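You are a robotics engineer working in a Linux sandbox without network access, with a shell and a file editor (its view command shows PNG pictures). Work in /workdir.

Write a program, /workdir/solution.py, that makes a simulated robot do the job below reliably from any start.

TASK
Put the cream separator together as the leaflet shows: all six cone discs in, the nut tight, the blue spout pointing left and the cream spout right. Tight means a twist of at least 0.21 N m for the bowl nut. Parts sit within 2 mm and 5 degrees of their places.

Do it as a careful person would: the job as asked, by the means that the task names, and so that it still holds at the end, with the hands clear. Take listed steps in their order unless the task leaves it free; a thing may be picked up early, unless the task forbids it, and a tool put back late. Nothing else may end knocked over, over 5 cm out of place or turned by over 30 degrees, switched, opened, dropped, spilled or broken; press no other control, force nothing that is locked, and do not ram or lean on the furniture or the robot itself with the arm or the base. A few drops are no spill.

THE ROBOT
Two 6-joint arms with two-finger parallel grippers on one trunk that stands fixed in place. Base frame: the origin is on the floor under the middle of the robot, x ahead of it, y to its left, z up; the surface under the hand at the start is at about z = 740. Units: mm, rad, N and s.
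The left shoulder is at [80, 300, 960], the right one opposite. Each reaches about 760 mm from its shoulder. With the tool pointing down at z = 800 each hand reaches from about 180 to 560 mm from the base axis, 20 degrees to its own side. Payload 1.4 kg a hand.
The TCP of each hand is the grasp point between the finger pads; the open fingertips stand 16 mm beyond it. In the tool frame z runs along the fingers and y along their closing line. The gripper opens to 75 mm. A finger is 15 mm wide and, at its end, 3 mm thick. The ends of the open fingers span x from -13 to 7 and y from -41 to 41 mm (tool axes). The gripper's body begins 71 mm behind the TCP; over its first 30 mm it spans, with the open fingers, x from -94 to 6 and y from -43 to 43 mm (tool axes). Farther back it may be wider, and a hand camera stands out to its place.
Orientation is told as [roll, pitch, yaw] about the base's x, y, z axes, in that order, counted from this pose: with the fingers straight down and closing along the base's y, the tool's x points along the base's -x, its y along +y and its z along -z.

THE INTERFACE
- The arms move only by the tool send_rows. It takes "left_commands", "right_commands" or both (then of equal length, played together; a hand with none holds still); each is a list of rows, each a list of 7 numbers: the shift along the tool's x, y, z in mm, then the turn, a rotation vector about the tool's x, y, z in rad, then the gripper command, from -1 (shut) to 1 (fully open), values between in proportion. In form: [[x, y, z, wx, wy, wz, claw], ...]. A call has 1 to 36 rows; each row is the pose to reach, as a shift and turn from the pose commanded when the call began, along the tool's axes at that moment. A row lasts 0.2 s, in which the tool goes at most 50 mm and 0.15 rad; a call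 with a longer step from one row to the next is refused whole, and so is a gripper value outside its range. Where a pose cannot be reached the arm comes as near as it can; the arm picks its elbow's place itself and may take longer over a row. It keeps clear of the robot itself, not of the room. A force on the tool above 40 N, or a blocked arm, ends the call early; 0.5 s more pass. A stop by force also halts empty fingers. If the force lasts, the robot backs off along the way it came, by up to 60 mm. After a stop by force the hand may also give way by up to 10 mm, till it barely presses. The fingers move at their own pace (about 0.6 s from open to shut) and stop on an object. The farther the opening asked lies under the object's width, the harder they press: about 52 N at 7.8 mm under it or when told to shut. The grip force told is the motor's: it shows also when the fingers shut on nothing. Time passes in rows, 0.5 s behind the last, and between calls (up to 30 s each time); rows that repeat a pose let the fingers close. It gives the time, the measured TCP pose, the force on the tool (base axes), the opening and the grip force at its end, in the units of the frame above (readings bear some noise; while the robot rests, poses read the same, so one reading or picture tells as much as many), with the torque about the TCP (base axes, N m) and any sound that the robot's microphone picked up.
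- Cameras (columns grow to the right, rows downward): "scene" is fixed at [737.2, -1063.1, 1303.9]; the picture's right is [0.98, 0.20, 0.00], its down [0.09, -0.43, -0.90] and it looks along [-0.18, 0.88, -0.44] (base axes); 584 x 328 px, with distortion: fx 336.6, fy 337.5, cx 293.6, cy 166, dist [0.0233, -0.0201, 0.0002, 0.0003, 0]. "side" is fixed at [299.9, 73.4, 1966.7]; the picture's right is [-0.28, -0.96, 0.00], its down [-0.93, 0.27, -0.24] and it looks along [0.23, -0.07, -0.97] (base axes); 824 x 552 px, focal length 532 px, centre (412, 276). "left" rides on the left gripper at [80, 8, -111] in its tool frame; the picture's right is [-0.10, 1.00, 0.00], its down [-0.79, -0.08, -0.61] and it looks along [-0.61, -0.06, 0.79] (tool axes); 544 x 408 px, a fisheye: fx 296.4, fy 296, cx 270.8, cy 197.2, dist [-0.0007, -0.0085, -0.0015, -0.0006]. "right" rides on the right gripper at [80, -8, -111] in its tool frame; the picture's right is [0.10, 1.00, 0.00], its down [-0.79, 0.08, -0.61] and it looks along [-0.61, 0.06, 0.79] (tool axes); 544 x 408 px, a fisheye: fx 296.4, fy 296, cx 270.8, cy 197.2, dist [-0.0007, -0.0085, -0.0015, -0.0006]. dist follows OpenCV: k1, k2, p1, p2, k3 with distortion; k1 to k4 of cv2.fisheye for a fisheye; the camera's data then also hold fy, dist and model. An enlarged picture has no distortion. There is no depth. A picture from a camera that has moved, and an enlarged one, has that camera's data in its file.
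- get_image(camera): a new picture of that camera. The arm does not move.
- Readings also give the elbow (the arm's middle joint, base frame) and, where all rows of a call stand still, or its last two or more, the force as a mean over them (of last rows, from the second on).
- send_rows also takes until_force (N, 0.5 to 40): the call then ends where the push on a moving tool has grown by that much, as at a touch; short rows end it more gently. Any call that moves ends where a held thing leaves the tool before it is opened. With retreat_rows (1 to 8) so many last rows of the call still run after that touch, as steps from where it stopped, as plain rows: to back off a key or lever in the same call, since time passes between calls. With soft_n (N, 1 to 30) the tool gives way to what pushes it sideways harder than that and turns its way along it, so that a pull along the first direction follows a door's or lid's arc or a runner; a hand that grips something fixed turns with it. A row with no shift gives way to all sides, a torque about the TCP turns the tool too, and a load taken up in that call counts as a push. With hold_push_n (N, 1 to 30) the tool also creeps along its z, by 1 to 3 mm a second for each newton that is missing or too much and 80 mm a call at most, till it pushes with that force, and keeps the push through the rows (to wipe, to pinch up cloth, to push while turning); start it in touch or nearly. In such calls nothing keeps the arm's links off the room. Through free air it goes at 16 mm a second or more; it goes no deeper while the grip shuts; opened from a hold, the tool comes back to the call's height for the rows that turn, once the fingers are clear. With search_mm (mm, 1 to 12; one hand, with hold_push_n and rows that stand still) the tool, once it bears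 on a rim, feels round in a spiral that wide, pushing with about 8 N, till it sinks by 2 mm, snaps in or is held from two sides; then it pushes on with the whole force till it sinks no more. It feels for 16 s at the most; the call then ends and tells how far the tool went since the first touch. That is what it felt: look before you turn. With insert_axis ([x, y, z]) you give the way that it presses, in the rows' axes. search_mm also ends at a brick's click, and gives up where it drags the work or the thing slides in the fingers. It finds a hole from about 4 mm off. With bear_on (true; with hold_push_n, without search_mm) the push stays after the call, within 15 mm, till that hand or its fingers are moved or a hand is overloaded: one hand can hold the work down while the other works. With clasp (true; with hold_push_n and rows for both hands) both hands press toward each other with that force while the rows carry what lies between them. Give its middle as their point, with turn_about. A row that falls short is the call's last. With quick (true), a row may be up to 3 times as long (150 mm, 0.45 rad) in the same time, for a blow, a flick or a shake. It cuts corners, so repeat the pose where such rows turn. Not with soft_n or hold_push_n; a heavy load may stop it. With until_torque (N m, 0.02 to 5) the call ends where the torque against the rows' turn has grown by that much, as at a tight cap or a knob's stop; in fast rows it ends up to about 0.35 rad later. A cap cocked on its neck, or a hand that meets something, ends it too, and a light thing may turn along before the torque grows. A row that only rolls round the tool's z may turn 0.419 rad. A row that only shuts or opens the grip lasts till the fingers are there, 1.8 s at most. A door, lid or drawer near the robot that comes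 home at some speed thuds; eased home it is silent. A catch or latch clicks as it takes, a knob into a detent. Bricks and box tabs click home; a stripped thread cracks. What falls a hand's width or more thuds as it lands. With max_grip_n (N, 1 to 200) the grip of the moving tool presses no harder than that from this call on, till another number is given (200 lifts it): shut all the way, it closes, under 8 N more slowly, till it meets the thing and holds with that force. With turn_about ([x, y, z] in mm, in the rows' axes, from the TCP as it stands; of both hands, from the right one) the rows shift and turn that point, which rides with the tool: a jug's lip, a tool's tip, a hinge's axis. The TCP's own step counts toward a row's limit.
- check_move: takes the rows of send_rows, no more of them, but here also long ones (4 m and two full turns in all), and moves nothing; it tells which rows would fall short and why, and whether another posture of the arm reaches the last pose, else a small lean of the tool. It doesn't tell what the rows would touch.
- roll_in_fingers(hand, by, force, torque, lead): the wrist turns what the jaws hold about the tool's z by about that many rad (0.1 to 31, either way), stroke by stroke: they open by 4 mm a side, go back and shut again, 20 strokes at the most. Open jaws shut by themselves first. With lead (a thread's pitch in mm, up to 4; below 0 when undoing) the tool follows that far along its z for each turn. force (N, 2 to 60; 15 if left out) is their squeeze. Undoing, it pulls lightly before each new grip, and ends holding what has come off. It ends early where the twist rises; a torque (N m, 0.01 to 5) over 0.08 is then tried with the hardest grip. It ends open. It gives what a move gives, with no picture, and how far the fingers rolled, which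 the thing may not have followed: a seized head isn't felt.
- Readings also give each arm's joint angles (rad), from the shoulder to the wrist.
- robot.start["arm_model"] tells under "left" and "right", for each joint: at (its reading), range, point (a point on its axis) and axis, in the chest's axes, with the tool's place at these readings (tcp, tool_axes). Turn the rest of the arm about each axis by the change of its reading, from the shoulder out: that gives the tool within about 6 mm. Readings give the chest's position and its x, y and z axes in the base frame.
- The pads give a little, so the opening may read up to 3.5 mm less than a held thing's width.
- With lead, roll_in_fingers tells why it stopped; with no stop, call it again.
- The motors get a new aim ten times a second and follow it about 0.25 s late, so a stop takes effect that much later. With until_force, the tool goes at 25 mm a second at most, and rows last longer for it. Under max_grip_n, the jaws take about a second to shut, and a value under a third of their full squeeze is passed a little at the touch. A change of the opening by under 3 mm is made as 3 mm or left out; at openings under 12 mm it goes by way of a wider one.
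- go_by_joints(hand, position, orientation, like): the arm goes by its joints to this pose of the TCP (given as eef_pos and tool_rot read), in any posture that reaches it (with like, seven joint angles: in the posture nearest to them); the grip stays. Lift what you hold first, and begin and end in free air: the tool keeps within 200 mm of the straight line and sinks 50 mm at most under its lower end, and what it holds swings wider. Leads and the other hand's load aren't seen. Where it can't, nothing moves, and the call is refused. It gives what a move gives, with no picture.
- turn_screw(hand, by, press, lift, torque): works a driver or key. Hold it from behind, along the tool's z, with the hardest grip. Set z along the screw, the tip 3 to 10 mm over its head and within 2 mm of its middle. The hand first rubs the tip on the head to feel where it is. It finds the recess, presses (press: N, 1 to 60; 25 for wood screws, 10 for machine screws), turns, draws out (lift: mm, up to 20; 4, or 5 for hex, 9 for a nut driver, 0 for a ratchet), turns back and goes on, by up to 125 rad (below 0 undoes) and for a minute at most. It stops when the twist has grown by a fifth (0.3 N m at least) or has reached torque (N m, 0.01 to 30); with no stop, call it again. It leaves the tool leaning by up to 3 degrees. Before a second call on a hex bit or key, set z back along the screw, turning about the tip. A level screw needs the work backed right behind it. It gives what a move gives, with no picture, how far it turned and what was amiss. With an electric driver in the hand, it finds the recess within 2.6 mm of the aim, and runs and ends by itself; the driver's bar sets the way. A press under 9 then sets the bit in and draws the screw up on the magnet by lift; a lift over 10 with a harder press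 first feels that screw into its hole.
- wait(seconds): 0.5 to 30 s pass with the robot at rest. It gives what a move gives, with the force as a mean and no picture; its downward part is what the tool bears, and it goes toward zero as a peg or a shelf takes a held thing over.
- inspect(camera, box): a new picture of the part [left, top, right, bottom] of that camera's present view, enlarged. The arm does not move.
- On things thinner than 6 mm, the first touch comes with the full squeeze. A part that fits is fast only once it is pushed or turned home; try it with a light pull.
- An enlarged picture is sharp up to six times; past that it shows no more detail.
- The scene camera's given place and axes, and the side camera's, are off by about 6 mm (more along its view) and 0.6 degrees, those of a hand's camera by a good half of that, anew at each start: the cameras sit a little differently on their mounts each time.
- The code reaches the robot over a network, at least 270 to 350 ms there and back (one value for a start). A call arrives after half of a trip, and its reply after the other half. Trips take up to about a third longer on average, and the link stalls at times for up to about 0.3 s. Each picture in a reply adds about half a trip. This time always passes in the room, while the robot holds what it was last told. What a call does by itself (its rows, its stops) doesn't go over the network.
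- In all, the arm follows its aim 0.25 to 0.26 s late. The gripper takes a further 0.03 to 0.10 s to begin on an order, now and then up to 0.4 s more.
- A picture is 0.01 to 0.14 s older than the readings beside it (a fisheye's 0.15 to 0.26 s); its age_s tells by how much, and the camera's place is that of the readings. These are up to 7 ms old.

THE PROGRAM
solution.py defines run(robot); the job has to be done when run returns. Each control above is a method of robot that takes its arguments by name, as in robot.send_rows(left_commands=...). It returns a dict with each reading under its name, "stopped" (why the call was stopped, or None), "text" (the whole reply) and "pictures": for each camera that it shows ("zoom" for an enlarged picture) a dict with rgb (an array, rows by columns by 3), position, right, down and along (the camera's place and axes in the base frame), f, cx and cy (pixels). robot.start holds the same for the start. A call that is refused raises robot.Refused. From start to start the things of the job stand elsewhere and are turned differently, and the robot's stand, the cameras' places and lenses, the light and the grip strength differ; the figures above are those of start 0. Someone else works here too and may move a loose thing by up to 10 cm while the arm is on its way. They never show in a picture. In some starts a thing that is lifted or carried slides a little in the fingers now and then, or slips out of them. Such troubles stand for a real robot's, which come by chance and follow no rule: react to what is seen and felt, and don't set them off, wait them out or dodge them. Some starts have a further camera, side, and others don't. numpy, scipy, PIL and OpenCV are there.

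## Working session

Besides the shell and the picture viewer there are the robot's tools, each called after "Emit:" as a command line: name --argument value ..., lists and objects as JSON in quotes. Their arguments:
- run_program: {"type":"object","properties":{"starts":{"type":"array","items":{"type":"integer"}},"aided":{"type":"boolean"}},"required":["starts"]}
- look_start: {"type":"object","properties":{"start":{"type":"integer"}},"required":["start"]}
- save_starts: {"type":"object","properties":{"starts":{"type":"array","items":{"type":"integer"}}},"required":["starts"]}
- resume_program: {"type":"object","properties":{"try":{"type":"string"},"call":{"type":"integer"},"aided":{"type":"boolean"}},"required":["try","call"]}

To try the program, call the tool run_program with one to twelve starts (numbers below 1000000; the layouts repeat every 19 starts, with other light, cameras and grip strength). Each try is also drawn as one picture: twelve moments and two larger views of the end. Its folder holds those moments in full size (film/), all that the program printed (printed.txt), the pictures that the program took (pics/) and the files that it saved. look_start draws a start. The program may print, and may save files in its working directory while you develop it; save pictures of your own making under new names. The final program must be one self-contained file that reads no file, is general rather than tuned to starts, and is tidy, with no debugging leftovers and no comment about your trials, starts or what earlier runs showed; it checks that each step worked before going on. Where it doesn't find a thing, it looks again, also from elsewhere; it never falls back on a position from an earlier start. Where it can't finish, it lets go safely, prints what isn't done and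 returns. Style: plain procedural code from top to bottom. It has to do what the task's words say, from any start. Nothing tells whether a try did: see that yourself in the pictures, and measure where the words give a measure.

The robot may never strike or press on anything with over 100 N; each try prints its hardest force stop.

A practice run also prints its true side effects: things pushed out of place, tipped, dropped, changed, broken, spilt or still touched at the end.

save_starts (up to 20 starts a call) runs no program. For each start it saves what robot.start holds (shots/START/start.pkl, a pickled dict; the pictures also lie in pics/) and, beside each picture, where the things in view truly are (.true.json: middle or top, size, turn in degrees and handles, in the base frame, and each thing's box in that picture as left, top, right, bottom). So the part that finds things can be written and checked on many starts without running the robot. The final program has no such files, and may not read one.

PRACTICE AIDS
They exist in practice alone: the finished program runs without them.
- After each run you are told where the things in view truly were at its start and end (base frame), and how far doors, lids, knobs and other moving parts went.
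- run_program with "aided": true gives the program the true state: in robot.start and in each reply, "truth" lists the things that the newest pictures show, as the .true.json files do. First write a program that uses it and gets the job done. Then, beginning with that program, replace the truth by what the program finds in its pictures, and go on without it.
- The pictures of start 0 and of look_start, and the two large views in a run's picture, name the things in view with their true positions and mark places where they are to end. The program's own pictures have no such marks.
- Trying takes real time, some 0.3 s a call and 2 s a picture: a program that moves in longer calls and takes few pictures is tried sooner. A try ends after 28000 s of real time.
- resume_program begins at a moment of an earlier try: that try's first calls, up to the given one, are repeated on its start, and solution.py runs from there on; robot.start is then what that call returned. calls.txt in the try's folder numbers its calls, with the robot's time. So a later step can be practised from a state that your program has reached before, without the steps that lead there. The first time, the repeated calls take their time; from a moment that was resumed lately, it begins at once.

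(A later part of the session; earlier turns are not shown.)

```bash
cd /workdir && cat src/06_seeing.py src/07_finding.py
```

```text
# ---------------------------------------------------------------- seeing

# A spout's tube against its body, in brightness, redness and blueness, and by how much that varies.
TUBE_COLOUR = {'milk spout': ((0.3, -0.06, 0.06), (0.3, 0.1, 0.12)),
               'cream spout': ((0.48, -0.03, 0.05), (0.2, 0.05, 0.08))}
TUBE_TURNS = wrap(np.arange(180) * 2 * DEG)


def take_picture(hand, box=None):
    """A picture from the hand, taken again if the arm had not yet come to rest."""
    arm = world.arms[hand]
    if arm.moved:
        arm.plays, arm.moved = arm.plays[-1:] + arm.plays[:-1], False
        reset_slot(arm.plays[0], spread_of(1.2, 1, 0.17, 0.17))
    for _ in range(3):
        if box is None:
            picture = world.robot.get_image(camera=hand)['pictures'][hand]
        else:
            picture = world.robot.inspect(camera=hand, box=[int(v) for v in box])['pictures']['zoom']
        if np.linalg.norm((arm.read @ arm.mount)[:3, 3] - arm.bias - picture['position']) < 1:
            break
        note(world.robot.wait(seconds=0.5))
    return dict(picture, hand=hand, stance=stance(), opening=arm.opening)


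def mask_hand(picture, fingers=True):
    """Marks the pixels that the hand's own body, and its fingers, leave free."""
    rows, columns = picture['rgb'].shape[:2]
    free = np.zeros((rows, columns), np.uint8)
    free[2:-2, 2:-2] = 1
    shapes = [np.array([(9, -130, -60), (9, 130, -60), (60, 130, -100), (60, -130, -100)], float)]
    if fingers:
        finger = np.vstack([FINGER_OUTER[::-1], FINGER_INNER, [(-58, 0, -62), (7, 0, -66)]])
        shapes += [(finger + [0, picture['opening'] / 2, 0]) * [1, sign, 1] for sign in (1, -1)]
    for corners in shapes:
        line = np.vstack([np.linspace(a, b, 12) for a, b in zip(corners, np.roll(corners, -1, 0))])
        pixels = project(picture, carry_points(inverse(lens_pose(picture['hand'])), line))
        cv2.fillPoly(free, [np.round(np.clip(pixels, -20000, 20000)).astype(np.int32)], 0)
    if picture.get('model') == 'fisheye':
        y, x = np.mgrid[:rows, :columns]
        free[np.hypot(x - picture['cx'], y - picture['cy']) > 1.04 * picture['f']] = 0
    margin = 2 * int(2.5 + picture['f'] / 200) + 1
    picture['free'] = cv2.erode(free, np.ones((margin, margin), np.uint8)) > 0
    find_edges(picture)
    return picture


def refine(picture, T, expected, prior, edges_at):
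    """Slides a pose onto the nearest edges: the pose, the information in them, and the share of them that fit."""
    stiffness = np.linalg.inv(prior)
    for half in (5, 4, 3, 3):
        pixels, normals, weights, moves = drawn(picture, T, edges_at(T, 3.5))
        if len(pixels) < 12:
            return T, np.zeros((6, 6)), 0.0
        offsets, clear = edge_offsets(picture, pixels, normals, half)
        across, step = np.einsum('ni,nik->nk', normals, moves), np.zeros(6)
        for _ in range(4):
            trust = weights * clear / (1 + ((offsets - across @ step) / (half / 5)) ** 2)
            trust *= min(1, 40 / weights.sum()) / 0.35 ** 2
            information = (across * trust[:, None]).T @ across
            step = np.linalg.solve(information + stiffness,
                                   across.T @ (trust * offsets) - stiffness @ difference(T, expected))
        T = nudged(T, step)
    fitting = np.minimum(1, 1.5 * clear) * np.exp(-0.5 * ((offsets - across @ step) / 0.9) ** 2)
    return T, information, fitting @ weights / (weights.sum() + 3)


def match(picture, expected, prior, edges_at):
    """The pose near the expected one (both in the camera's frame) that fits the picture best."""
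    root = np.linalg.cholesky(prior)
    pixels, normals, weights, moves = drawn(picture, expected, edges_at(expected, 7))
    if len(pixels) < 10:
        return expected, np.zeros((6, 6)), 0.0
    results = []
    for change in search(picture, pixels, normals, weights, moves @ root):
        results.append(refine(picture, nudged(expected, root @ change), expected, prior, edges_at))
    return max(results, key=lambda r: r[2] - 0.004 * np.sum(np.linalg.solve(root, difference(r[0], expected)) ** 2))


def seen_pose(picture, name):
    """A part's believed pose in the frame of a picture's camera."""
    return inverse(eye_pose(picture)) @ part_pose(name, picture['stance'])


def blockers_of(name, picture):
    """The solids of other parts that may stand between the camera and this one, in the camera's frame."""
    sight, found = carry_points(seen_pose(picture, name), [0, 0, HEIGHT[world.parts[name].kind] / 2]), []
    for other, part in world.parts.items():
        T = seen_pose(picture, other)
        along = np.clip(T[:3, 3] @ sight / (sight @ sight), 0, 1)
        size = RADIUS[world.parts[name].kind] + RADIUS[part.kind] + HEIGHT[part.kind] + 75 * (other in POINTING)
        if other != name and np.linalg.norm(T[:3, 3] - along * sight) < size + 20:
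            found += solids(part.kind, T)
    return found


def pixels_of(picture, points):
    """Whole pixels of points in the camera's frame; those outside the view land on its masked border."""
    pixels = project(picture, points) * (points[..., 2:] > 5) + 0.5
    return np.clip(pixels, 0, np.array(picture['free'].shape[::-1]) - 1).astype(np.int32)


def colours_at(picture, points):
    """Brightness, redness and blueness, as logarithms, at points in the camera's frame, and which of them are free."""
    x, y = pixels_of(picture, points).T
    red, green, blue = 2 * np.log(picture['soft'][y, x]).T
    return np.c_[green, red - green, blue - green], picture['free'][y, x]


def main_colour(picture, points):
    colours, free = colours_at(picture, points)
    return np.median(colours[free], 0) if free.sum() >= 10 else np.full(3, np.nan)


def colour_of(picture, name):
    """The colour of a part's body; not a number if it is hidden."""
    T, section = seen_pose(picture, name), SECTION[kind_of(name)]
    points = np.vstack([circle(r, z, 16) for r, z, _ in (section + np.roll(section, -1, 0)) / 2])
    points = 0.996 * carry_points(T, points)
    return main_colour(picture, points[unblocked(points, [(kind_of(name), T)] + blockers_of(name, picture))])


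def tube_votes(picture, name):
    """For each turn of a spout about its axis, how a picture speaks for its tube lying there: for it where a band of
    the spout's colour stands out, against it where another colour shows, and neither way where it would be hidden."""
    T = seen_pose(picture, name)
    tubes = T @ pose(axes=spin(2, TUBE_TURNS)) @ TUBE
    lines = carry_points(tubes, np.linspace([0, 0, 10], [0, 0, 68], 12))
    points, across = lines.reshape(-1, 3), np.cross(tubes[:, None, :3, 2], lines).reshape(-1, 3)
    across *= 11 / np.linalg.norm(across, axis=1, keepdims=True)
    (middle, free), *sides = [colours_at(picture, points + k * across) for k in (0, 1, -1)]
    shown = free & unblocked(2 * points, [(name, T)]) & unblocked(points, blockers_of(name, picture))
    lighter, tolerance = TUBE_COLOUR[name]
    unlike = np.sum(((middle - colour_of(picture, name) - lighter) / tolerance) ** 2, 1)
    band = np.min([1 - np.exp(-np.sum(((side - middle) / tolerance) ** 2, 1)) for side, _ in sides], 0)
    votes = np.nan_to_num(shown * (np.exp(-unlike / 4) * band - 0.5 * np.clip(unlike / 4 - 1, 0, 1)))
    return votes.reshape(len(TUBE_TURNS), -1).mean(1) * min(1, 500 / np.linalg.norm(T[:3, 3])) ** 2


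def turn_spout(name, votes):
    """Turns the belief about a spout to where the votes have its tube."""
    best = np.argmax(gaussian_filter1d(votes, 1, mode='wrap') + 0.2 * gaussian_filter1d(votes, 8, mode='wrap'))
    world.parts[name].T = world.parts[name].T @ pose(axes=spin(2, TUBE_TURNS[best]))
    loosen(name, spread_of(0, 0, 0, 4))


def observe_solid(picture, name, shape, need):
    """The share of a solid's outline that shows near its believed place; if that is enough, learns from it."""
    hand, then, blockers = picture['hand'], picture['stance'], blockers_of(name, picture)
    expected, shared, prior = linearise(lambda: seen_pose(picture, name),
                                        slots_of(name, then) | slots_of(hand, then) | {world.arms[hand].lens})

    def edges_at(T, pixels):
        return part_edges(kind_of(name), shape, T, pixels * np.linalg.norm(T[:3, 3]) / picture['f'], blockers)

    size = np.median(np.r_[np.hypot(*edges_at(expected, 7)[0][:, :2].T), RADIUS[shape]])
    depth = np.r_[expected[:3, 3], 0, 0, 0] * max(0.007, 0.25 / size)
    prior = prior + (np.diag(np.square([0.1] * 3 + [0.25 * DEG] * 3)) + np.outer(depth, depth)) * picture.get('doubt', 1) ** 2
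    T, information, fit = match(picture, expected, prior, edges_at)
    if fit >= need:
        learn(shared, prior, difference(T, expected), information)
    return fit


def observe(picture, name, need=0.5):
    """Looks for a part's body, and then, by its colour first, for a spout's tube; gives the body's fit.
    The tube is sought far from its believed place only if it plainly isn't there."""
    if 'free' not in picture:
        mask_hand(picture)
    fit = observe_solid(picture, name, kind_of(name), need)
    if fit >= need and name in POINTING:
        votes = tube_votes(picture, name)
        votes *= (votes[0] < -0.2) | (np.abs(TUBE_TURNS) < 11 * DEG)
        if votes.max() > 0.4:
            if votes[0] < 0.5 * votes.max():
                turn_spout(name, votes)
            world.tube_seen.add(name)
            observe_solid(picture, name, 'tube', 0.45)
    return fit


def observe_fingers(picture):
    """Finds the fingers in a picture, which tells how the camera sits on the hand."""
    hand, picture = picture['hand'], mask_hand(dict(picture), fingers=False)
    expected, shared, prior = linearise(lambda: inverse(lens_pose(hand)), [world.arms[hand].lens])
    prior = prior + np.diag(np.square([0.15] * 3 + [0.1 * DEG] * 3))
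    edges = finger_edges(picture['opening'])
    T, information, fit = match(picture, expected, prior, lambda *_: edges)
    if fit >= 0.45:
        learn(shared, prior, difference(T, expected), information)


def zoom_box(hand, names, margin=12):
    """The square of the hand camera's view that holds these parts; None if they need the whole view."""
    picture = world.robot.start['pictures'][hand]
    back = inverse(tool_pose(hand) @ lens_pose(hand))
    pixels = [project(picture, carry_points(T, circle(r, z, 12)))
              for name in names for shape, T in solids(kind_of(name), back @ part_pose(name))
              for r, z, weight in SECTION[shape] if weight and (shape != 'base' or z > 100)]
    pixels = np.clip(np.vstack(pixels), 0, [544, 300])
    low, high = pixels.min(0), pixels.max(0)
    half = max((high - low).max() / 2 + margin, 55)
    middle = np.clip((low + high) / 2, half, [544 - half, 408 - half])
    return np.r_[middle - half, middle + half] if half < 175 else None


# ---------------------------------------------------------------- finding the parts

GRID_STEP, TILE = 5.0, 20
GRID = np.stack(np.meshgrid(np.arange(300, 900, GRID_STEP), np.arange(-800, 700, GRID_STEP), indexing='ij'), -1)
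BOARD_TOP, PEG_REST = TABLE + 8, TABLE + 20
ON_BOARD = ['necked disc', 'ring', *DISCS]
BY_SIZE = ['can', 'cream spout', 'milk spout', 'chamber', 'hood', 'float', *ON_BOARD, 'nut']

# Brightness, redness and blueness against the bench's wood, as logarithms.
STEEL, BRASS = (-0.18, -0.09, 0.09), (-0.43, 0.13, -0.54)
COLOUR = {'ring': (-0.7, 0.04, -0.04), 'necked disc': BRASS, 'nut': BRASS, 'milk spout': (-0.42, -0.31, 0.41),
          'cream spout': (0.21, -0.08, -0.02), 'float': (-0.03, 0.36, -0.67)}


def ground_point(picture, pixel, height):
    """Where the line of sight through a pixel of a wide picture meets a level plane."""
    off = (np.array(pixel) - [picture['cx'], picture['cy']]) / picture['f']
    angle, eye = np.linalg.norm(off) + 1e-9, eye_pose(picture)
    sight = eye[:3, :3] @ np.r_[off * np.sin(angle) / angle, np.cos(angle)]
    return eye[:3, 3] + sight * (height - eye[2, 3]) / min(sight[2], -1e-3)


def unclaimed(picture):
    """The pixels that neither the hand nor a known part covers."""
    free = np.ones(picture['free'].shape, np.uint8)
    for name, part in world.parts.items():
        for shape, T in solids(part.kind, seen_pose(picture, name)):
            rings = [carry_points(T, circle(r, z, 16)) for r, z, _ in SECTION[shape]]
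            if min(ring[:, 2].min() for ring in rings) > 5:
                for pair in zip(rings, rings[1:]):
                    outline = np.clip(project(picture, np.vstack(pair)), -5000, 5000).round().astype(np.int32)
                    cv2.fillConvexPoly(free, cv2.convexHull(outline), 0)
    return picture['free'] & (cv2.erode(free, np.ones((7, 7), np.uint8)) > 0)


def outline_scores(picture, free, T, edges, offsets):
    """For a body at T, shifted by each of the offsets: how well its edges show, and the share of them in view."""
    back = inverse(eye_pose(picture))
    points, directions = carry_points(back @ T, edges[0]), edges[1] @ (back @ T)[:3, :3].T
    along = project(picture, points + 0.05 * directions) - project(picture, points)
    direction = np.round(np.arctan2(-along[:, 0], along[:, 1]) * BINS / np.pi).astype(np.int32) % BINS
    x, y = np.moveaxis(pixels_of(picture, (points + (offsets @ back[:3, :3].T)[:, None]).astype(np.float32)), -1, 0)
    nearness = min(1, 450 / np.linalg.norm(carry_points(back, T[:3, 3]))) ** 2
    shown, weights = free[y, x], nearness * edges[2] / (edges[2].sum() + 2)
    return np.array([(edge_level(picture, 2)[1][direction, y + 1, x + 1] * shown) @ weights, shown @ weights])


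def scan(pictures, kind, rest):
    """How well the outline of a part in its resting pose shows in the pictures, for each place on the bench."""
    total = np.zeros((2, *GRID.shape[:2]))
    offsets = np.pad((GRID[:TILE, :TILE] - GRID[:TILE, :TILE].mean((0, 1))).reshape(-1, 2), ((0, 0), (0, 1)))
    for picture in pictures:
        eye, free, found = eye_pose(picture), unclaimed(picture), np.zeros_like(total)
        for i, j in np.ndindex(len(GRID) // TILE, GRID.shape[1] // TILE):
            rows, columns = slice(i * TILE, (i + 1) * TILE), slice(j * TILE, (j + 1) * TILE)
            T = shifted(rest, [*GRID[rows, columns].mean((0, 1)), 0])
            middle = carry_points(inverse(eye), T[:3, 3])
            distance = np.linalg.norm(middle)
            if middle[2] > 0.4 * distance and distance < 850:
                edges = turned_edges(kind, carry_points(inverse(T), eye[:3, 3]), 7 * distance / picture['f'])
                found[:, rows, columns] = outline_scores(picture, free, T, edges, offsets).reshape(2, TILE, TILE)
        total += found + [cv2.dilate(layer, np.ones((3, 3))) for layer in found]
    return total[0] / (total[1] + 0.8)


def has_its_colour(pictures, name):
    bench = np.insert(GRID[20:90:4, 40:260:4].reshape(-1, 2), 2, TABLE, 1)
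    colours = np.array([colour_of(picture, name) - main_colour(picture, carry_points(inverse(eye_pose(picture)), bench))
                        for picture in pictures])
    colours = colours[np.isfinite(colours[:, 0])]
    return len(colours) > 0 and (np.abs(np.median(colours, 0) - COLOUR.get(name, STEEL)) < [0.55, 0.2, 0.3]).all()


def apart(kind, places, name=None):
    """Whether a part of this kind at these places would stand apart from the other known parts."""
    return np.all([np.linalg.norm(places - part_pose(other)[:2, 3], axis=-1) > RADIUS[kind] + RADIUS[part.kind] - 25
                   for other, part in world.parts.items() if other != name], 0)


def borne_out(pictures, name, least=0.56):
    """Whether a part shows clearly at its believed place; if not, it is forgotten and nothing is learnt."""
    kept = world.mean.copy(), world.cov.copy()
    place = part_pose(name)[:3, 3]
    nearest = sorted(pictures, key=lambda picture: np.linalg.norm(eye_pose(picture)[:3, 3] - place))
    fits = sorted(observe(picture, name) for picture in nearest)
    if fits[-1] > least and fits[-2] > least - 0.1 and apart(kind_of(name), part_pose(name)[:2, 3], name):
        return True
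    world.mean, world.cov = kept
    del world.parts[name]
    return False


def find_base(pictures):
    """Looks for the separator's red base."""
    patches = []
    for picture in pictures:
        red, green, blue = np.moveaxis(cv2.blur(picture['rgb'], (3, 3)) + 3.0, -1, 0)
        mask = picture['free'] & (red > 1.9 * green) & (blue > 0.62 * green)
        _, _, sizes, middles = cv2.connectedComponentsWithStats(mask.astype(np.uint8))
        for size, middle in zip(sizes[1:, 4], middles[1:]):
            place = ground_point(picture, middle, TABLE + 45)
            if size > 250 and 350 < place[0] < 900 and abs(place[1]) < 500:
                patches.append((size, *place[:2]))
    places = np.array(sorted(patches, reverse=True)).reshape(-1, 3)[:, 1:]
    for place in [np.median(places[:5], 0), *places[:4]] if len(places) else []:
        believe('base', None, pose([*place, TABLE]), spread_of(30, 0.5, 0.2))
        if borne_out(pictures, 'base'):
            return True
    return False


def find_parts(pictures, names, least):
    """Looks all over the bench for these parts, which are of one kind."""
    kind, names = kind_of(names[0]), list(names)
    for height in (PEG_REST, TABLE, BOARD_TOP) if names[0] in ON_BOARD else (TABLE, BOARD_TOP):
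        scores = scan(pictures, kind, pose([0, 0, height])) * apart(kind, GRID)
        for _ in range(len(names) + 5):
            best = np.unravel_index(np.argmax(scores), scores.shape)
            if scores[best] < 0.08:
                break
            scores[np.linalg.norm(GRID - GRID[best], axis=2) < 0.5 * RADIUS[kind] + 10] = 0
            name, T = names[0], pose([*GRID[best], height])
            believe(name, None, T, spread_of(4, 0.5, 0.3))
            if not has_its_colour(pictures, name):
                del world.parts[name]
                continue
            if name in POINTING:
                world.tube_seen.discard(name)
                turn_spout(name, sum(tube_votes(picture, name) for picture in pictures))
            if borne_out(pictures, name, least):
                names.pop(0)
                if not names:
                    return


def find_missing(pictures):
    """Looks for all parts whose place isn't known, first for those that show most clearly."""
    for least in (0.66, 0.56):
        for kind in dict.fromkeys(map(kind_of, BY_SIZE)):
            names = [name for name in BY_SIZE if kind_of(name) == kind and name not in world.parts]
            if names:
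                find_parts(pictures, names, least)
```

```bash
cd /workdir && cat src/08_moving.py src/09_room.py src/10_planning.py
```

```text
# ---------------------------------------------------------------- moving

STIFFNESS = np.array([80, 80, 80, 10, 10, 10]) * 1000.0
WEIGHT = {'ring': 0, 'disc': 0.15, 'necked disc': 0.3, 'hood': 1.8, 'nut': 0.3, 'milk spout': 1.3, 'cream spout': 1.1,
          'chamber': 1.2, 'float': 0.2, 'can': 2.0}


def held_by(hand):
    return next((name for name, part in world.parts.items() if part.on == hand), None)


def send(hand, aims, opening=None, **options):
    """Sends the poses to aim at in one call, and keeps track of the last one."""
    arm = world.arms[hand]
    if opening is not None:
        arm.grip = float(np.clip(opening / 37.5 - 1, -1, 1))
    steps = [inverse(arm.aim) @ T for T in aims]
    rows = [[*map(float, T[:3, 3]), *map(float, turn_vector(T[:3, :3])), arm.grip] for T in steps]
    reply = note(world.robot.send_rows(**{hand + '_commands': rows}, **options))
    arm.aim, arm.moved = arm.read if reply['stopped'] else aims[-1], True
    return reply


def anchor(hand):
    """Tells the arm, in free air, to be where it is, so that its aim is known exactly."""
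    arm = world.arms[hand]
    arm.aim, arm.moved = arm.read, True
    angles = Rotation.from_matrix(arm.aim[:3, :3] @ DOWN).as_euler('xyz')
    note(world.robot.go_by_joints(hand=hand, position=arm.aim[:3, 3].tolist(), orientation=angles.tolist()))


def between(start, end, step, swing=0.11):
    change = difference(end, start)
    count = int(np.ceil(max(np.linalg.norm(change[:3]) / step, np.linalg.norm(change[3:]) / swing, 1e-6)))
    return [nudged(start, change * k / count) for k in range(1, count + 1)]


def strain(joints, point, force):
    """How far ahead of the joints their aims must lie for a point of the tool to exert this force."""
    here = carry_points(forward(joints), point)
    return np.array([(carry_points(forward(joints + 1e-4 * e), point) - here) @ force / 1e-4 for e in np.eye(6)]) / STIFFNESS


def adapt(arm, error, ways, travelled):
    """Learns each joint's sag and friction from where it came to rest; the sag changes as the arm travels."""
    arm.doubt[:, 0, 0] += (0.03 * DEG) ** 2 + (0.25 * DEG) ** 2 * min(1, travelled)
    arm.doubt[:, 1, 1] += (0.015 * DEG) ** 2 * (0.1 + min(1, travelled))
    slope = np.c_[np.abs(ways), ways]
    shared = np.einsum('jab,jb->ja', arm.doubt, slope)
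    gain = shared / ((shared * slope).sum(1, keepdims=True) + (0.18 * DEG) ** 2)
    arm.doubt -= gain[:, :, None] * shared[:, None]
    arm.lead = np.clip(arm.lead + gain * error[:, None], [-1.5 * DEG, 0.03 * DEG], [1.5 * DEG, 0.7 * DEG])


def follow(hand, path, forces=None, opening=None, free=False, **options):
    """Takes the tool through true poses, one to a row, leading each joint by its sag, its friction and its load."""
    arm, name, aims = world.arms[hand], held_by(hand), []
    point = carry_points(local_pose(name), [0, 0, HEIGHT[world.parts[name].kind] / 2]) if name else np.zeros(3)
    lift = np.array([0, 0, WEIGHT[world.parts[name].kind] if name else 0])
    (sag, friction), start, reached, ways = arm.lead.T, arm.joints, arm.joints, np.zeros(6)
    for k, T in enumerate(path):
        joints = joints_for(hand, T)[0]
        led = joints + friction * np.clip((joints - reached) / (0.06 * DEG), -1, 1)
        step = np.clip(reached, led - friction, led + friction) - reached
        reached, ways = reached + step, np.where(np.abs(step) > 1e-6, np.sign(step), ways)
        led += sag + strain(joints, point, lift if forces is None else lift + forces[k])
        aims += between(aims[-1] if aims else arm.aim, shifted(forward(led), shoulder(hand)), 48, 0.145)
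    for first in range(0, len(aims), 32):
        piece = aims[first:first + 32]
        if send(hand, piece + piece[-1:] * (3 if first + 32 >= len(aims) else 0), opening, **options)['stopped']:
            return False
    if free and reach_margin(hand, path[-1]) > -1 and np.abs(reached - arm.joints).max() < 2 * DEG:
        adapt(arm, reached - arm.joints, ways, np.linalg.norm(reached - start))
    return True


def eased(start, end, step):
    """The poses from start to end, one to a row, with a gentle start and a gentle stop."""
    change = difference(end, start)
    length = max(np.linalg.norm(change[:3]) / step, np.linalg.norm(change[3:]) / 0.13)
    t = np.linspace(0, 1, int(1.9 * length) + 5)[1:]
    return [nudged(start, change * share) for share in t ** 3 * (10 - 15 * t + 6 * t * t)]


def move(hand, *stops, step=44, free=True, **options):
    """Takes the tool through true poses along straight lines."""
    path = [tool_pose(hand)]
    for stop in stops:
        path += eased(path[-1], stop, step)
    return follow(hand, path[1:], free=free, **options)


def settle(hand, T, within=1.2, tries=3, free=True):
    """Corrects the tool's pose till it, or the part that it holds, is that near to where it should be, sideways."""
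    point = local_pose(held_by(hand)) if held_by(hand) else np.eye(4)
    for _ in range(tries):
        error = difference(T @ point, tool_pose(hand) @ point)
        if np.linalg.norm(error[:2]) < within and abs(error[2]) < 1.9 and np.linalg.norm(error[3:]) < 0.9 * DEG:
            break
        move(hand, T, step=10, free=free)


def dip(hand, T):
    """Comes down on a pose from a little above it, the same way each time."""
    top = raised(T, 9)
    follow(hand, eased(tool_pose(hand), top, 10) + [top] * 2 + eased(top, T, 6))


def sink(hand, depth):
    """Goes on down after a dip with the joints led as they are, which keeps the line best."""
    arm, T = world.arms[hand], tool_pose(hand)
    here, there = (forward(joints_for(hand, raised(T, height))[0]) for height in (0, -depth))
    aims = eased(arm.aim, nudged(arm.aim, difference(there, here)), 6)
    send(hand, aims + aims[-1:] * 3)


def ease_off(hand):
    """Aims the arm at where it is, so that it presses on nothing."""
    follow(hand, [tool_pose(hand)])


def set_grip(hand, opening, force=200):
    arm = world.arms[hand]
    send(hand, [arm.aim] * (6 if force < 200 else 3), opening, max_grip_n=force)
    return arm.opening


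# ---------------------------------------------------------------- room to move
# The hand and what it holds are covered with balls (x, y, z, radius); all else is turned shapes.

FAR, CELL = 80.0, 0.5


def distance_map(section):
    """The distance to a turned shape, by height and radius."""
    outside = np.ones((int((190 + 2 * FAR) / CELL), int((90 + FAR) / CELL)), np.uint8)
    cv2.fillPoly(outside, [np.round((section[:, :2] + [0, FAR]) / CELL).astype(np.int32)], 0)
    return cv2.distanceTransform(outside, cv2.DIST_L2, cv2.DIST_MASK_PRECISE) * CELL


DISTANCE = {shape: distance_map(section) for shape, section in SECTION.items()}


def hand_balls(hand, opening):
    """The balls round the fingertips, and those round the rest of the hand."""
    z = np.array([14, 7, 0, -7, -14, -23, -33, -44, -56])
    half = np.interp(-z, -FINGER_OUTER[:, 2], FINGER_OUTER[:, 1]) / 2
    front = np.interp(-z, [-15, 3, 24, 62], [-4.6, -19.5, -32.2, -58]) + 0.7 * half
    back = 6.7 - 0.7 * half
    fingers = np.vstack([np.c_[x, sign * (opening / 2 + half), z, half]
                         for x in (front, (front + back) / 2, back) for sign in (1, -1)])
    body = [(x, y, depth, 6) for x in (0, -30, -60, -88) for y in (-37, -18, 0, 18, 37) for depth in (-72, -95)]
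    camera = [(x, y * SIDE[hand], depth, 0) for x in (80, 100) for y in (-3, 8, 19) for depth in (-106, -128)]
    wrist = [(60, 0, -125, 14), (30, 0, -130, 14), (-44, 0, -125, 32), (-44, 0, -160, 34), (-95, 0, -180, 42),
             (-44, 0, -200, 42), (-44, 0, -240, 42)]
    return fingers[fingers[:, 2] > -15], np.vstack([fingers[fingers[:, 2] <= -15], body, camera, wrist])


def part_balls(kind, T):
    rings = [carry_points(place, circle(r, z, int(r / 2.5) + 1)) for shape, place in solids(kind, T)
             for r, z, _ in np.vstack([SECTION[shape], (SECTION[shape][1:] + SECTION[shape][:-1]) / 2])]
    points = np.vstack(rings)
    points = points[np.unique(np.round(points / 12), axis=0, return_index=True)[1]]
    return np.c_[points, np.full(len(points), 2)]


def note_fixtures():
    """Takes from the first look where the pegs and the crank stand, and which part of the bench is known to be there."""
    base = part_pose('base')[:3, 3]
    world.fixtures = [('crank', pose(base + [57, 0, 0])), ('handle', pose(base + [0, 0, 18], spin(1, np.pi / 2)))]
    pegs = {name: np.r_[part_pose(name)[:2, 3], TABLE] for name in ON_BOARD
            if name in world.parts and part_pose(name)[2, 3] > BOARD_TOP + 6}
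    for name, place in pegs.items():
        world.fixtures += [('board', pose(place)), ('peg', pose(place))]
        if name == 'ring' and len(pegs) > 1:
            way = sorted((other - place for other in pegs.values()), key=np.linalg.norm)[1]
            for angle in np.arctan2(way[1], way[0]) + np.arange(4) * np.pi / 2:
                world.fixtures.append(('bar', pose(place + [0, 0, 16], spin(2, angle) @ spin(1, np.pi / 2))))
    feet = [carry_points(part_pose(name), circle(RADIUS[part.kind], 0, 12)) for name, part in world.parts.items()]
    world.bench = cv2.convexHull(np.vstack(feet)[:, :2].astype(np.float32))


def obstacles(name=None, ahead=False):
    """All that stands about but the named part; ahead: as things will stand when that part's turn comes."""
    places = {other: part_pose(other) for other, part in world.parts.items() if part.on not in SIDE and other != name}
    if ahead:
        places.update({other: seated(other) for other in ORDER[:ORDER.index(name)]})
    return world.fixtures + [solid for other, T in places.items() for solid in solids(kind_of(other), T)]


def gap(poses, balls, things, walls=True):
    """For each pose, how near the balls come to the things, and to the bench and the leaflet behind the base."""
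    points = carry_points(poses, balls[:, :3]).astype(np.float32)
    least = np.full(points.shape[:-1], FAR, np.float32)
    if not points.size:
        return least.min(-1)
    if walls:
        base = part_pose('base')[:3, 3]
        leaflet = np.maximum(base[0] + 195 - points[..., 0], base[1] + 80 - points[..., 1])
        least = np.minimum(least, np.minimum(points[..., 2] - TABLE, leaflet))
    low, high = points.reshape(-1, 3).min(0), points.reshape(-1, 3).max(0)
    for shape, T in things:
        middle = carry_points(T, [0, 0, HEIGHT[shape] / 2])
        if np.linalg.norm(middle - np.clip(middle, low, high)) < np.hypot(RADIUS[shape], HEIGHT[shape] / 2) + 60:
            x, y, z = np.moveaxis((points - T[:3, 3].astype(np.float32)) @ T[:3, :3].astype(np.float32), -1, 0)
            rows, columns = DISTANCE[shape].shape
            at = np.clip((z + FAR) / CELL, 0, rows - 1), np.minimum(np.sqrt(x * x + y * y) / CELL, columns - 1)
            least = np.minimum(least, DISTANCE[shape][at[0].astype(np.int32), at[1].astype(np.int32)])
    return (least - balls[:, 3]).min(-1)


def reach_margin(hand, tools):
    """How far within the arm's reach and its joints' ranges these poses lie, on a scale like that of the gaps."""
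    joints, slack = joints_for(hand, tools)
    return np.minimum((slack - 4) / 2, 60 * (np.minimum(joints - JOINT_LOW, JOINT_HIGH - joints).min(-1) - 0.02))


def drawn_in(hand, T, least=0):
    """T, brought toward the shoulder by that much at least, and as far as the arm's reach demands."""
    way = (shoulder(hand) - T[:3, 3]) * [1, 1, 0]
    tries = shifted(T, np.arange(least, 300, 10)[:, None] * way / np.linalg.norm(way))
    return tries[np.argmax(joints_for(hand, tries)[1] > 6)]


def route(hand, goal, opening):
    """The stops on the way to a pose that best keeps the hand and its load off all things, and within reach."""
    start, name, things = tool_pose(hand), held_by(hand), obstacles()
    balls = np.vstack(hand_balls(hand, opening))
    if name:
        balls = np.vstack([balls, part_balls(kind_of(name), local_pose(name))])
    ways = [[goal]]
    for height in np.arange(min(start[2, 3], goal[2, 3]) + 30, 1140, 40):
        for pull in (0, 90):
            stops = [drawn_in(hand, raised(T, max(0, height - T[2, 3])), pull) for T in (start, goal)]
            ways.append([T for T, end in zip(stops, (start, goal)) if not np.allclose(T, end)] + [goal])
    best, least, tightest, dice = None, np.inf, 0, np.random.default_rng(0)
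    for k in range(len(ways) + 300):
        if k >= len(ways) and tightest > 10:
            break
        way = ways[k] if k < len(ways) else varied(start, best, dice)
        poses = np.array([T for a, b in zip([start] + way, way) for T in between(a, b, 12, 0.08)])
        margin = reach_margin(hand, poses)
        cost = 0.8 * len(poses) + 5 * len(way) + 30 * np.sum(np.maximum(0, -margin))
        if cost < least:
            room = gap(poses, balls, things)
            cost += np.sum(np.maximum(0, 30 - room) ** 2 / 30 + 50 * np.maximum(0, 7 - room))
        if cost < least:
            best, least, tightest = way, cost, min(room.min(), 12 + 4 * margin.min())
    return best


def varied(start, way, dice):
    """A way with one of its stops shifted and turned at random, or with a stop more."""
    way, k = list(way), dice.integers(len(way))
    if k == len(way) - 1 or len(way) < 4 and dice.random() < 0.3:
        before = ([start] + way)[k]
        way.insert(k, nudged(before, difference(way[k], before) * dice.random()))
    way[k] = nudged(way[k], dice.normal(size=6) * [40, 40, 30, 0, 0, 0.2] * dice.choice([0.4, 1]))
    return way


def travel(hand, goal, opening=None):
    heavy = held_by(hand) and WEIGHT[kind_of(held_by(hand))] > 1
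    way = route(hand, goal, world.arms[hand].opening if opening is None else opening)
    return move(hand, *way, step=30 if heavy else 44, opening=opening)


# ---------------------------------------------------------------- choosing grips

def grip(wall, low, top, opening, width, force, tilts, slant=0, lean=0):
    """wall: the radius at which the fingers pinch a wall (0: they take the part between them); low and top: the
    heights of the fingers' lowest corner and of the gripped face's top; slant: how far the part may lean on its way
    over the spindle; lean: that of the wall."""
    return SimpleNamespace(wall=wall, low=low, top=top, opening=opening, width=width, force=force,
                           tilts=np.array(tilts) * DEG, slant=slant * DEG, lean=lean * DEG)


GRIP = {
    'ring': grip(33.8, -3, 4, 16, 4.3, 10, (40, 44, 47, 50), slant=16),
    'disc': grip(0, -6.5, 1, 75, 58.5, 15, (38, 42, 45, 48, 51), slant=10),
    'necked disc': grip(0, 20, 36, 45, 23.8, 20, (40, 45, 50, 55)),
    'hood': grip(0, 53, 67, 55, 32.8, 30, (45, 50, 55, 60, 64, 68, 71)),
    'nut': grip(0, 3.5, 12, 43, 27.4, 20, (40, 43, 46, 49), slant=6),
    'milk spout': grip(60, 24, 42, 16, 4.5, 200, (45, 50, 55, 58, 61)),
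    'cream spout': grip(60, 24, 42, 16, 4.5, 200, (45, 50, 55, 58)),
    'chamber': grip(34.5, 42, 56, 16, 4.5, 200, (50, 55, 59, 63, 66)),
    'float': grip(0, 14, 25, 26, 11.5, 15, (42, 47, 51, 56), slant=6),
    'can': grip(82.8, 66, 86, 28, 5, 200, (50, 55, 60, 65, 69, 74), lean=7),
}
FINGER_CORNER = np.array([6.7, 0, 15])
TURNS = np.arange(36) * 10 * DEG


def way_down(hover, gates, seat, arrival=204):
    """Heights of a part's foot above the base's: where it is lined up for the last time, past each place where it may
    catch on the spindle (at the last of them it is let go), when it sits, and on arriving over the spindle."""
    return SimpleNamespace(arrival=arrival, hover=hover, gates=gates, seat=seat)


WAY_DOWN = {
    'ring': way_down(140, [124], 108),
    **{name: way_down(178, [162, 120 + 4 * n], 114 + 4 * n) for n, name in enumerate(DISCS)},
    'necked disc': way_down(178, [162, 144], 137.5),
    'hood': way_down(144, [129, 115], 112),
    'nut': way_down(194, [186], 188),
    'milk spout': way_down(109.5, [], 100),
    'cream spout': way_down(145.5, [], 136),
    'chamber': way_down(181.5, [], 172),
    'float': way_down(203, [], 198, 240),
    'can': way_down(231.5, [], 220, 244),
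}
ON_SPINDLE = ['ring', 'disc', 'necked disc', 'hood', 'nut']
NUT_DOWN = WAY_DOWN['hood'].seat + HEIGHT['hood']


def on_axis(height, yaw=0.0):
    return part_pose('base') @ pose([0, 0, height], spin(2, yaw))


def seated(name):
    return on_axis(NUT_DOWN if name == 'nut' else WAY_DOWN[name].seat, POINTING.get(name, 0.0))


def upright(T):
    return pose(T[:3, 3], spin(2, yaw_of(T)))


def grip_pose(kind, tilt, side=0, flat=False):
    """The tool's pose in the frame of a part, which may lie flat on a surface that fingers and camera can't pass."""
    way = GRIP[kind]
    low = max(way.low, 0.3, 6.5 + 93.3 * np.sin(tilt) - 121 * np.cos(tilt)) if flat else way.low
    axes = spin(0, -side * way.lean) @ tool_axes(tilt, 0)
    ahead = max(0, (way.top - low) * np.tan(tilt) - 7) / 3
    return pose([ahead, side * way.wall, low] - axes @ FINGER_CORNER, axes)


def grips_of(kind, flat):
    """All grips on a part: a row for each tilt and side, a column for each turn round it."""
    first = [grip_pose(kind, tilt, side, flat) for tilt in GRIP[kind].tilts for side in ((1, -1) if GRIP[kind].wall else (0,))]
    return pose(axes=spin(2, TURNS)) @ np.array(first)[:, None]


def slanted(kind, T, grips, angle):
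    """The tool's poses for grips on a part at T, tilted further by the angle about the part's hole or its foot."""
    tools, pivot = T @ grips, carry_points(T, [0, 0, HEIGHT[kind] if kind in ON_SPINDLE else 0])
    yaw = np.arctan2(tools[..., 1, 2], tools[..., 0, 2])
    return pose(pivot, spin(2, yaw) @ spin(1, -angle) @ spin(2, -yaw)) @ shifted(tools, -pivot)


def effort(hand, kind, tools, highest, T, things, spare=0):
    """What it costs in risk to hold a part at T with the tool in these poses, and to rise to the highest ones."""
    margin = np.minimum(reach_margin(hand, tools), reach_margin(hand, highest)) + spare
    tips, rest = hand_balls(hand, GRIP[kind].opening)
    apart = [(shape, P) for shape, P in things
             if shape == 'bar' or shape != 'board' and np.linalg.norm(P[:2, 3] - T[:2, 3]) > 15]
    for poses in (tools, raised(tools, 35), raised(tools, 70)):
        near = margin > 0
        room = np.minimum(gap(poses[near], rest, things), gap(poses[near], tips, apart, walls=False))
        margin[near] = np.minimum(margin[near], room - 4 + spare)
    return np.where(margin > 0, 6 / np.maximum(margin, 1e-3), np.inf) + 0.5 * joints_for(hand, tools)[0][..., 4] ** 2


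def bench_effort(name, T, grips, things):
    """The effort of each hand's grips on a part at T; shallow grips cost more."""
    kind, tools = kind_of(name), T @ grips
    way = GRIP[kind]
    depth = (way.top - (grips @ np.r_[FINGER_CORNER, 1])[..., 2]) / (way.top - max(way.low, 0.3))
    shallow = np.where(depth > 0.45, 6 * np.maximum(0, 1 - depth), np.inf)
    return np.array([effort(hand, kind, tools, raised(tools, 30), T, things) for hand in SIDE]) + shallow


def base_effort(hand, name, grips, things, spare=0):
    """The effort of setting a part on the base with these grips."""
    kind, down, yaw = kind_of(name), WAY_DOWN[name], POINTING.get(name, 0.0)
    T, above = on_axis([down.seat, *down.gates][-1], yaw), on_axis(down.arrival, yaw)
    costs = []
    for slant in {0.0, GRIP[kind].slant / 2, GRIP[kind].slant}:
        tools, highest = slanted(kind, T, grips, slant), slanted(kind, above, grips, slant + 4 * DEG)
        costs.append(effort(hand, kind, tools, highest, T, things, spare) + 0.1 * slant / DEG)
    return np.min(costs, 0)


def tube_effort(name, grips):
    """Rules out each hand's grips on a spout that come too near its tube."""
    if name not in POINTING:
        return np.zeros((2, *grips.shape[:2]))
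    room = [gap(grips, np.vstack(hand_balls(hand, GRIP[name].opening)), [('tube', TUBE)], walls=False) for hand in SIDE]
    return np.where(np.array(room) > 8, 0, np.inf)


def free_spots(name, things):
    """Places on the bench where a part can be set down, and what it costs for each way that it may point there."""
    kind = kind_of(name)
    balls, found = part_balls(kind, np.eye(4)), []
    for spot in GRID[::4, ::4].reshape(-1, 2):
        if cv2.pointPolygonTest(world.bench, tuple(spot), True) > 0.8 * RADIUS[kind]:
            turns = TURNS if name in POINTING else np.zeros(1)
            room = gap(pose([*spot, TABLE], spin(2, turns)), balls, things, walls=False) - 6
            if room.max() > 0:
                found.append((pose([*spot, TABLE]), np.where(room > 0, 6 / np.maximum(room, 1e-3), np.inf) + 0 * TURNS))
    return found


def plan(name):
    """The next move toward the base: a hand, its grip on the part, and the place on the bench where it is to go first
    (None for the base). Going by way of the bench turns a spout round, passes a part to the other hand, or gets it
    out of a corner before the parts that come earlier shut it in."""
    kind, T, now, then = kind_of(name), upright(part_pose(name)), obstacles(name), obstacles(name, ahead=True)
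    grips = grips_of(kind, T[2, 3] < BOARD_TOP + 6 or world.parts[name].on == 'base' and kind in ('ring', 'disc'))
    own = tube_effort(name, grips)
    direct = 2 * np.array([base_effort(hand, name, grips, then) for hand in SIDE])
    direct = own + (direct if name in POINTING else direct.min(2, keepdims=True))
    costs, targets = bench_effort(name, T, grips, then) + direct, np.full(own.shape, None)
    picking = bench_effort(name, T, grips, now) + own
    spots = free_spots(name, now) if costs.min() > 6 and np.isfinite(picking).any() else []
    if spots:
        turns = range(len(TURNS))
        places = [spot @ pose(axes=spin(2, yaw)) for spot, _ in spots for yaw in TURNS]
        placing, taking = [np.stack([np.roll(efforts, -turn, -1) + own for turn in turns], 1).reshape(-1, *own.shape)
                           for efforts in (np.array([bench_effort(name, spot, grips, things) for spot, _ in spots])
                                           for things in (now, then))]
        holding = direct
        for _ in range(3):
            onward = 3 + (taking + holding).min((1, 2, 3)) + np.ravel([cost for _, cost in spots])
            relay = placing + onward[:, None, None, None]
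            holding = np.minimum(direct, relay.min(0))
        targets = np.where(picking + relay.min(0) < costs, relay.argmin(0), None)
        costs = np.minimum(costs, picking + relay.min(0))
    best = np.unravel_index(np.argmin(costs), own.shape)
    if not np.isfinite(costs[best]):
        return None
    return SimpleNamespace(hand=list(SIDE)[best[0]], grip=grips[best[1:]], cost=costs[best],
                           spot=None if targets[best] is None else places[targets[best]])


def far_holds(kind):
    """Holds for drawing a part nearer: the tool's pose in the part's frame, the opening, and a cost. The fingers
    pinch the part short of its middle, or, shut, hook over the near side of its rim."""
    way, found = GRIP[kind], []
    for tilt in way.tilts[-3:] if kind != 'chamber' else []:
        for side in (1, -1) if way.wall else (0,):
            T = grip_pose(kind, tilt, side, True)
            corner = carry_points(T, FINGER_CORNER)
            depth = min(11, way.top - corner[2])
            for share in (0, 0.15, 0.3, 0.45) if depth > 5 else ():
                ends = -share * (way.wall or way.width / 2) - np.array([0, depth * np.tan(tilt)])
                across = np.sqrt(np.maximum(0, way.wall ** 2 - ends ** 2))
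                shift = np.array([ends[0], side * across.mean(), way.top - depth]) - corner
                found.append((shifted(T, shift), min(75, way.opening + np.ptp(across)), 10 * share))
    if kind in ('chamber', *POINTING):
        tips, rim = hand_balls('left', 0)[0], SECTION[kind][SECTION[kind][:, 1] == way.top, 0][1]
        for tilt in np.arange(40, 76, 5) * DEG:
            for roll in np.array([-105, -80, -55, 0, 55, 80, 105]) * DEG:
                axes = tool_axes(tilt, 0) @ spin(2, roll)
                for inset in (8, 13, 18):
                    tools = pose([[inset - rim, 0, way.top - depth] for depth in range(-8, 12)] - axes @ [1, 0, 15], axes)
                    free = np.argmax(np.r_[gap(tools, tips, [(kind, np.eye(4))], walls=False), -1] < 0)
                    found.append((tools[free - 1], 0, 10 / max(1, free - 7) + 12 / inset))
    return found


def plan_drawing(name, distance):
    """The hand, hold and opening that best draw a part by that distance toward the robot; None if there are none."""
    kind, T, things = kind_of(name), upright(part_pose(name)), obstacles(name)
    turns, best = pose(axes=spin(2, TURNS)), None
    ways = -distance * (T @ turns)[:, :3, 0]
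    room = gap(shifted(np.tile(T, (len(TURNS), 1, 1)), ways), part_balls(kind, np.eye(4)), things, walls=False)
    for hold, opening, cost in far_holds(kind):
        tools = T @ turns @ hold
        for hand in SIDE:
            tips, rest = hand_balls(hand, opening)
            margin = np.minimum(reach_margin(hand, tools), reach_margin(hand, raised(tools, 25)))
            for poses in (tools, raised(tools, 30), shifted(tools, ways)):
                near = margin > 0
                clear = np.minimum(gap(poses[near], rest, things + solids(kind, T)), gap(poses[near], tips, things))
                margin[near] = np.minimum(margin[near], clear - 4)
            costs = np.where(margin > 0, cost + 6 / np.maximum(margin, 1e-3) + np.maximum(0, 5 - room), np.inf)
            if costs.min() < (best.cost if best else np.inf):
                best = SimpleNamespace(hand=hand, grip=turns[costs.argmin()] @ hold, opening=opening,
                                       way=ways[costs.argmin()], cost=costs.min())
    return best


def cup_tool(grips, yaw, way, height=0):
    """The tool's poses that have the milk spout over the hood, its far edge just behind the neck as seen along the way."""
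    place = part_pose('hood')[:3, 3] + 25 * way + [0, 0, 45 + height]
    return slanted('milk spout', pose(place, spin(2, yaw)), grips, 12 * DEG)


def plan_cupping():
    """The hand, grip and turn with which the milk spout best goes over the hood to draw it nearer; None if none do."""
    cup, best = 'milk spout', None
    grips, balls, things = grips_of(cup, True), part_balls(cup, np.eye(4)), obstacles(cup)
    picking = bench_effort(cup, upright(part_pose(cup)), grips, things) + tube_effort(cup, grips)
    others = [(shape, T) for shape, T in things if shape != 'hood']
    for hand, costs in zip(SIDE, picking):
        home = (shoulder(hand) - part_pose('hood')[:3, 3]) * [1, 1, 0]
        for veer, yaw in product(np.array([-35, 0, 35]) * DEG, TURNS):
            way = spin(2, veer) @ home / np.linalg.norm(home)
            tools = cup_tool(grips, yaw, way)
            total = costs + effort(hand, cup, tools, raised(tools, 30), part_pose('hood'), things) + abs(veer)
            near = np.isfinite(total)
            for drawn_by in (0, 55):
                cups = shifted(tools[near] @ np.linalg.inv(grips[near]), drawn_by * way)
                total[near] += 3 / np.maximum(gap(cups, balls, others, walls=False) - 2, 1e-3)
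            if total.min() < (best.cost if best else 50):
                grip = grips.reshape(-1, 4, 4)[total.argmin()]
                best = SimpleNamespace(hand=hand, grip=grip, yaw=yaw, way=way, cost=total.min())
    return best
```

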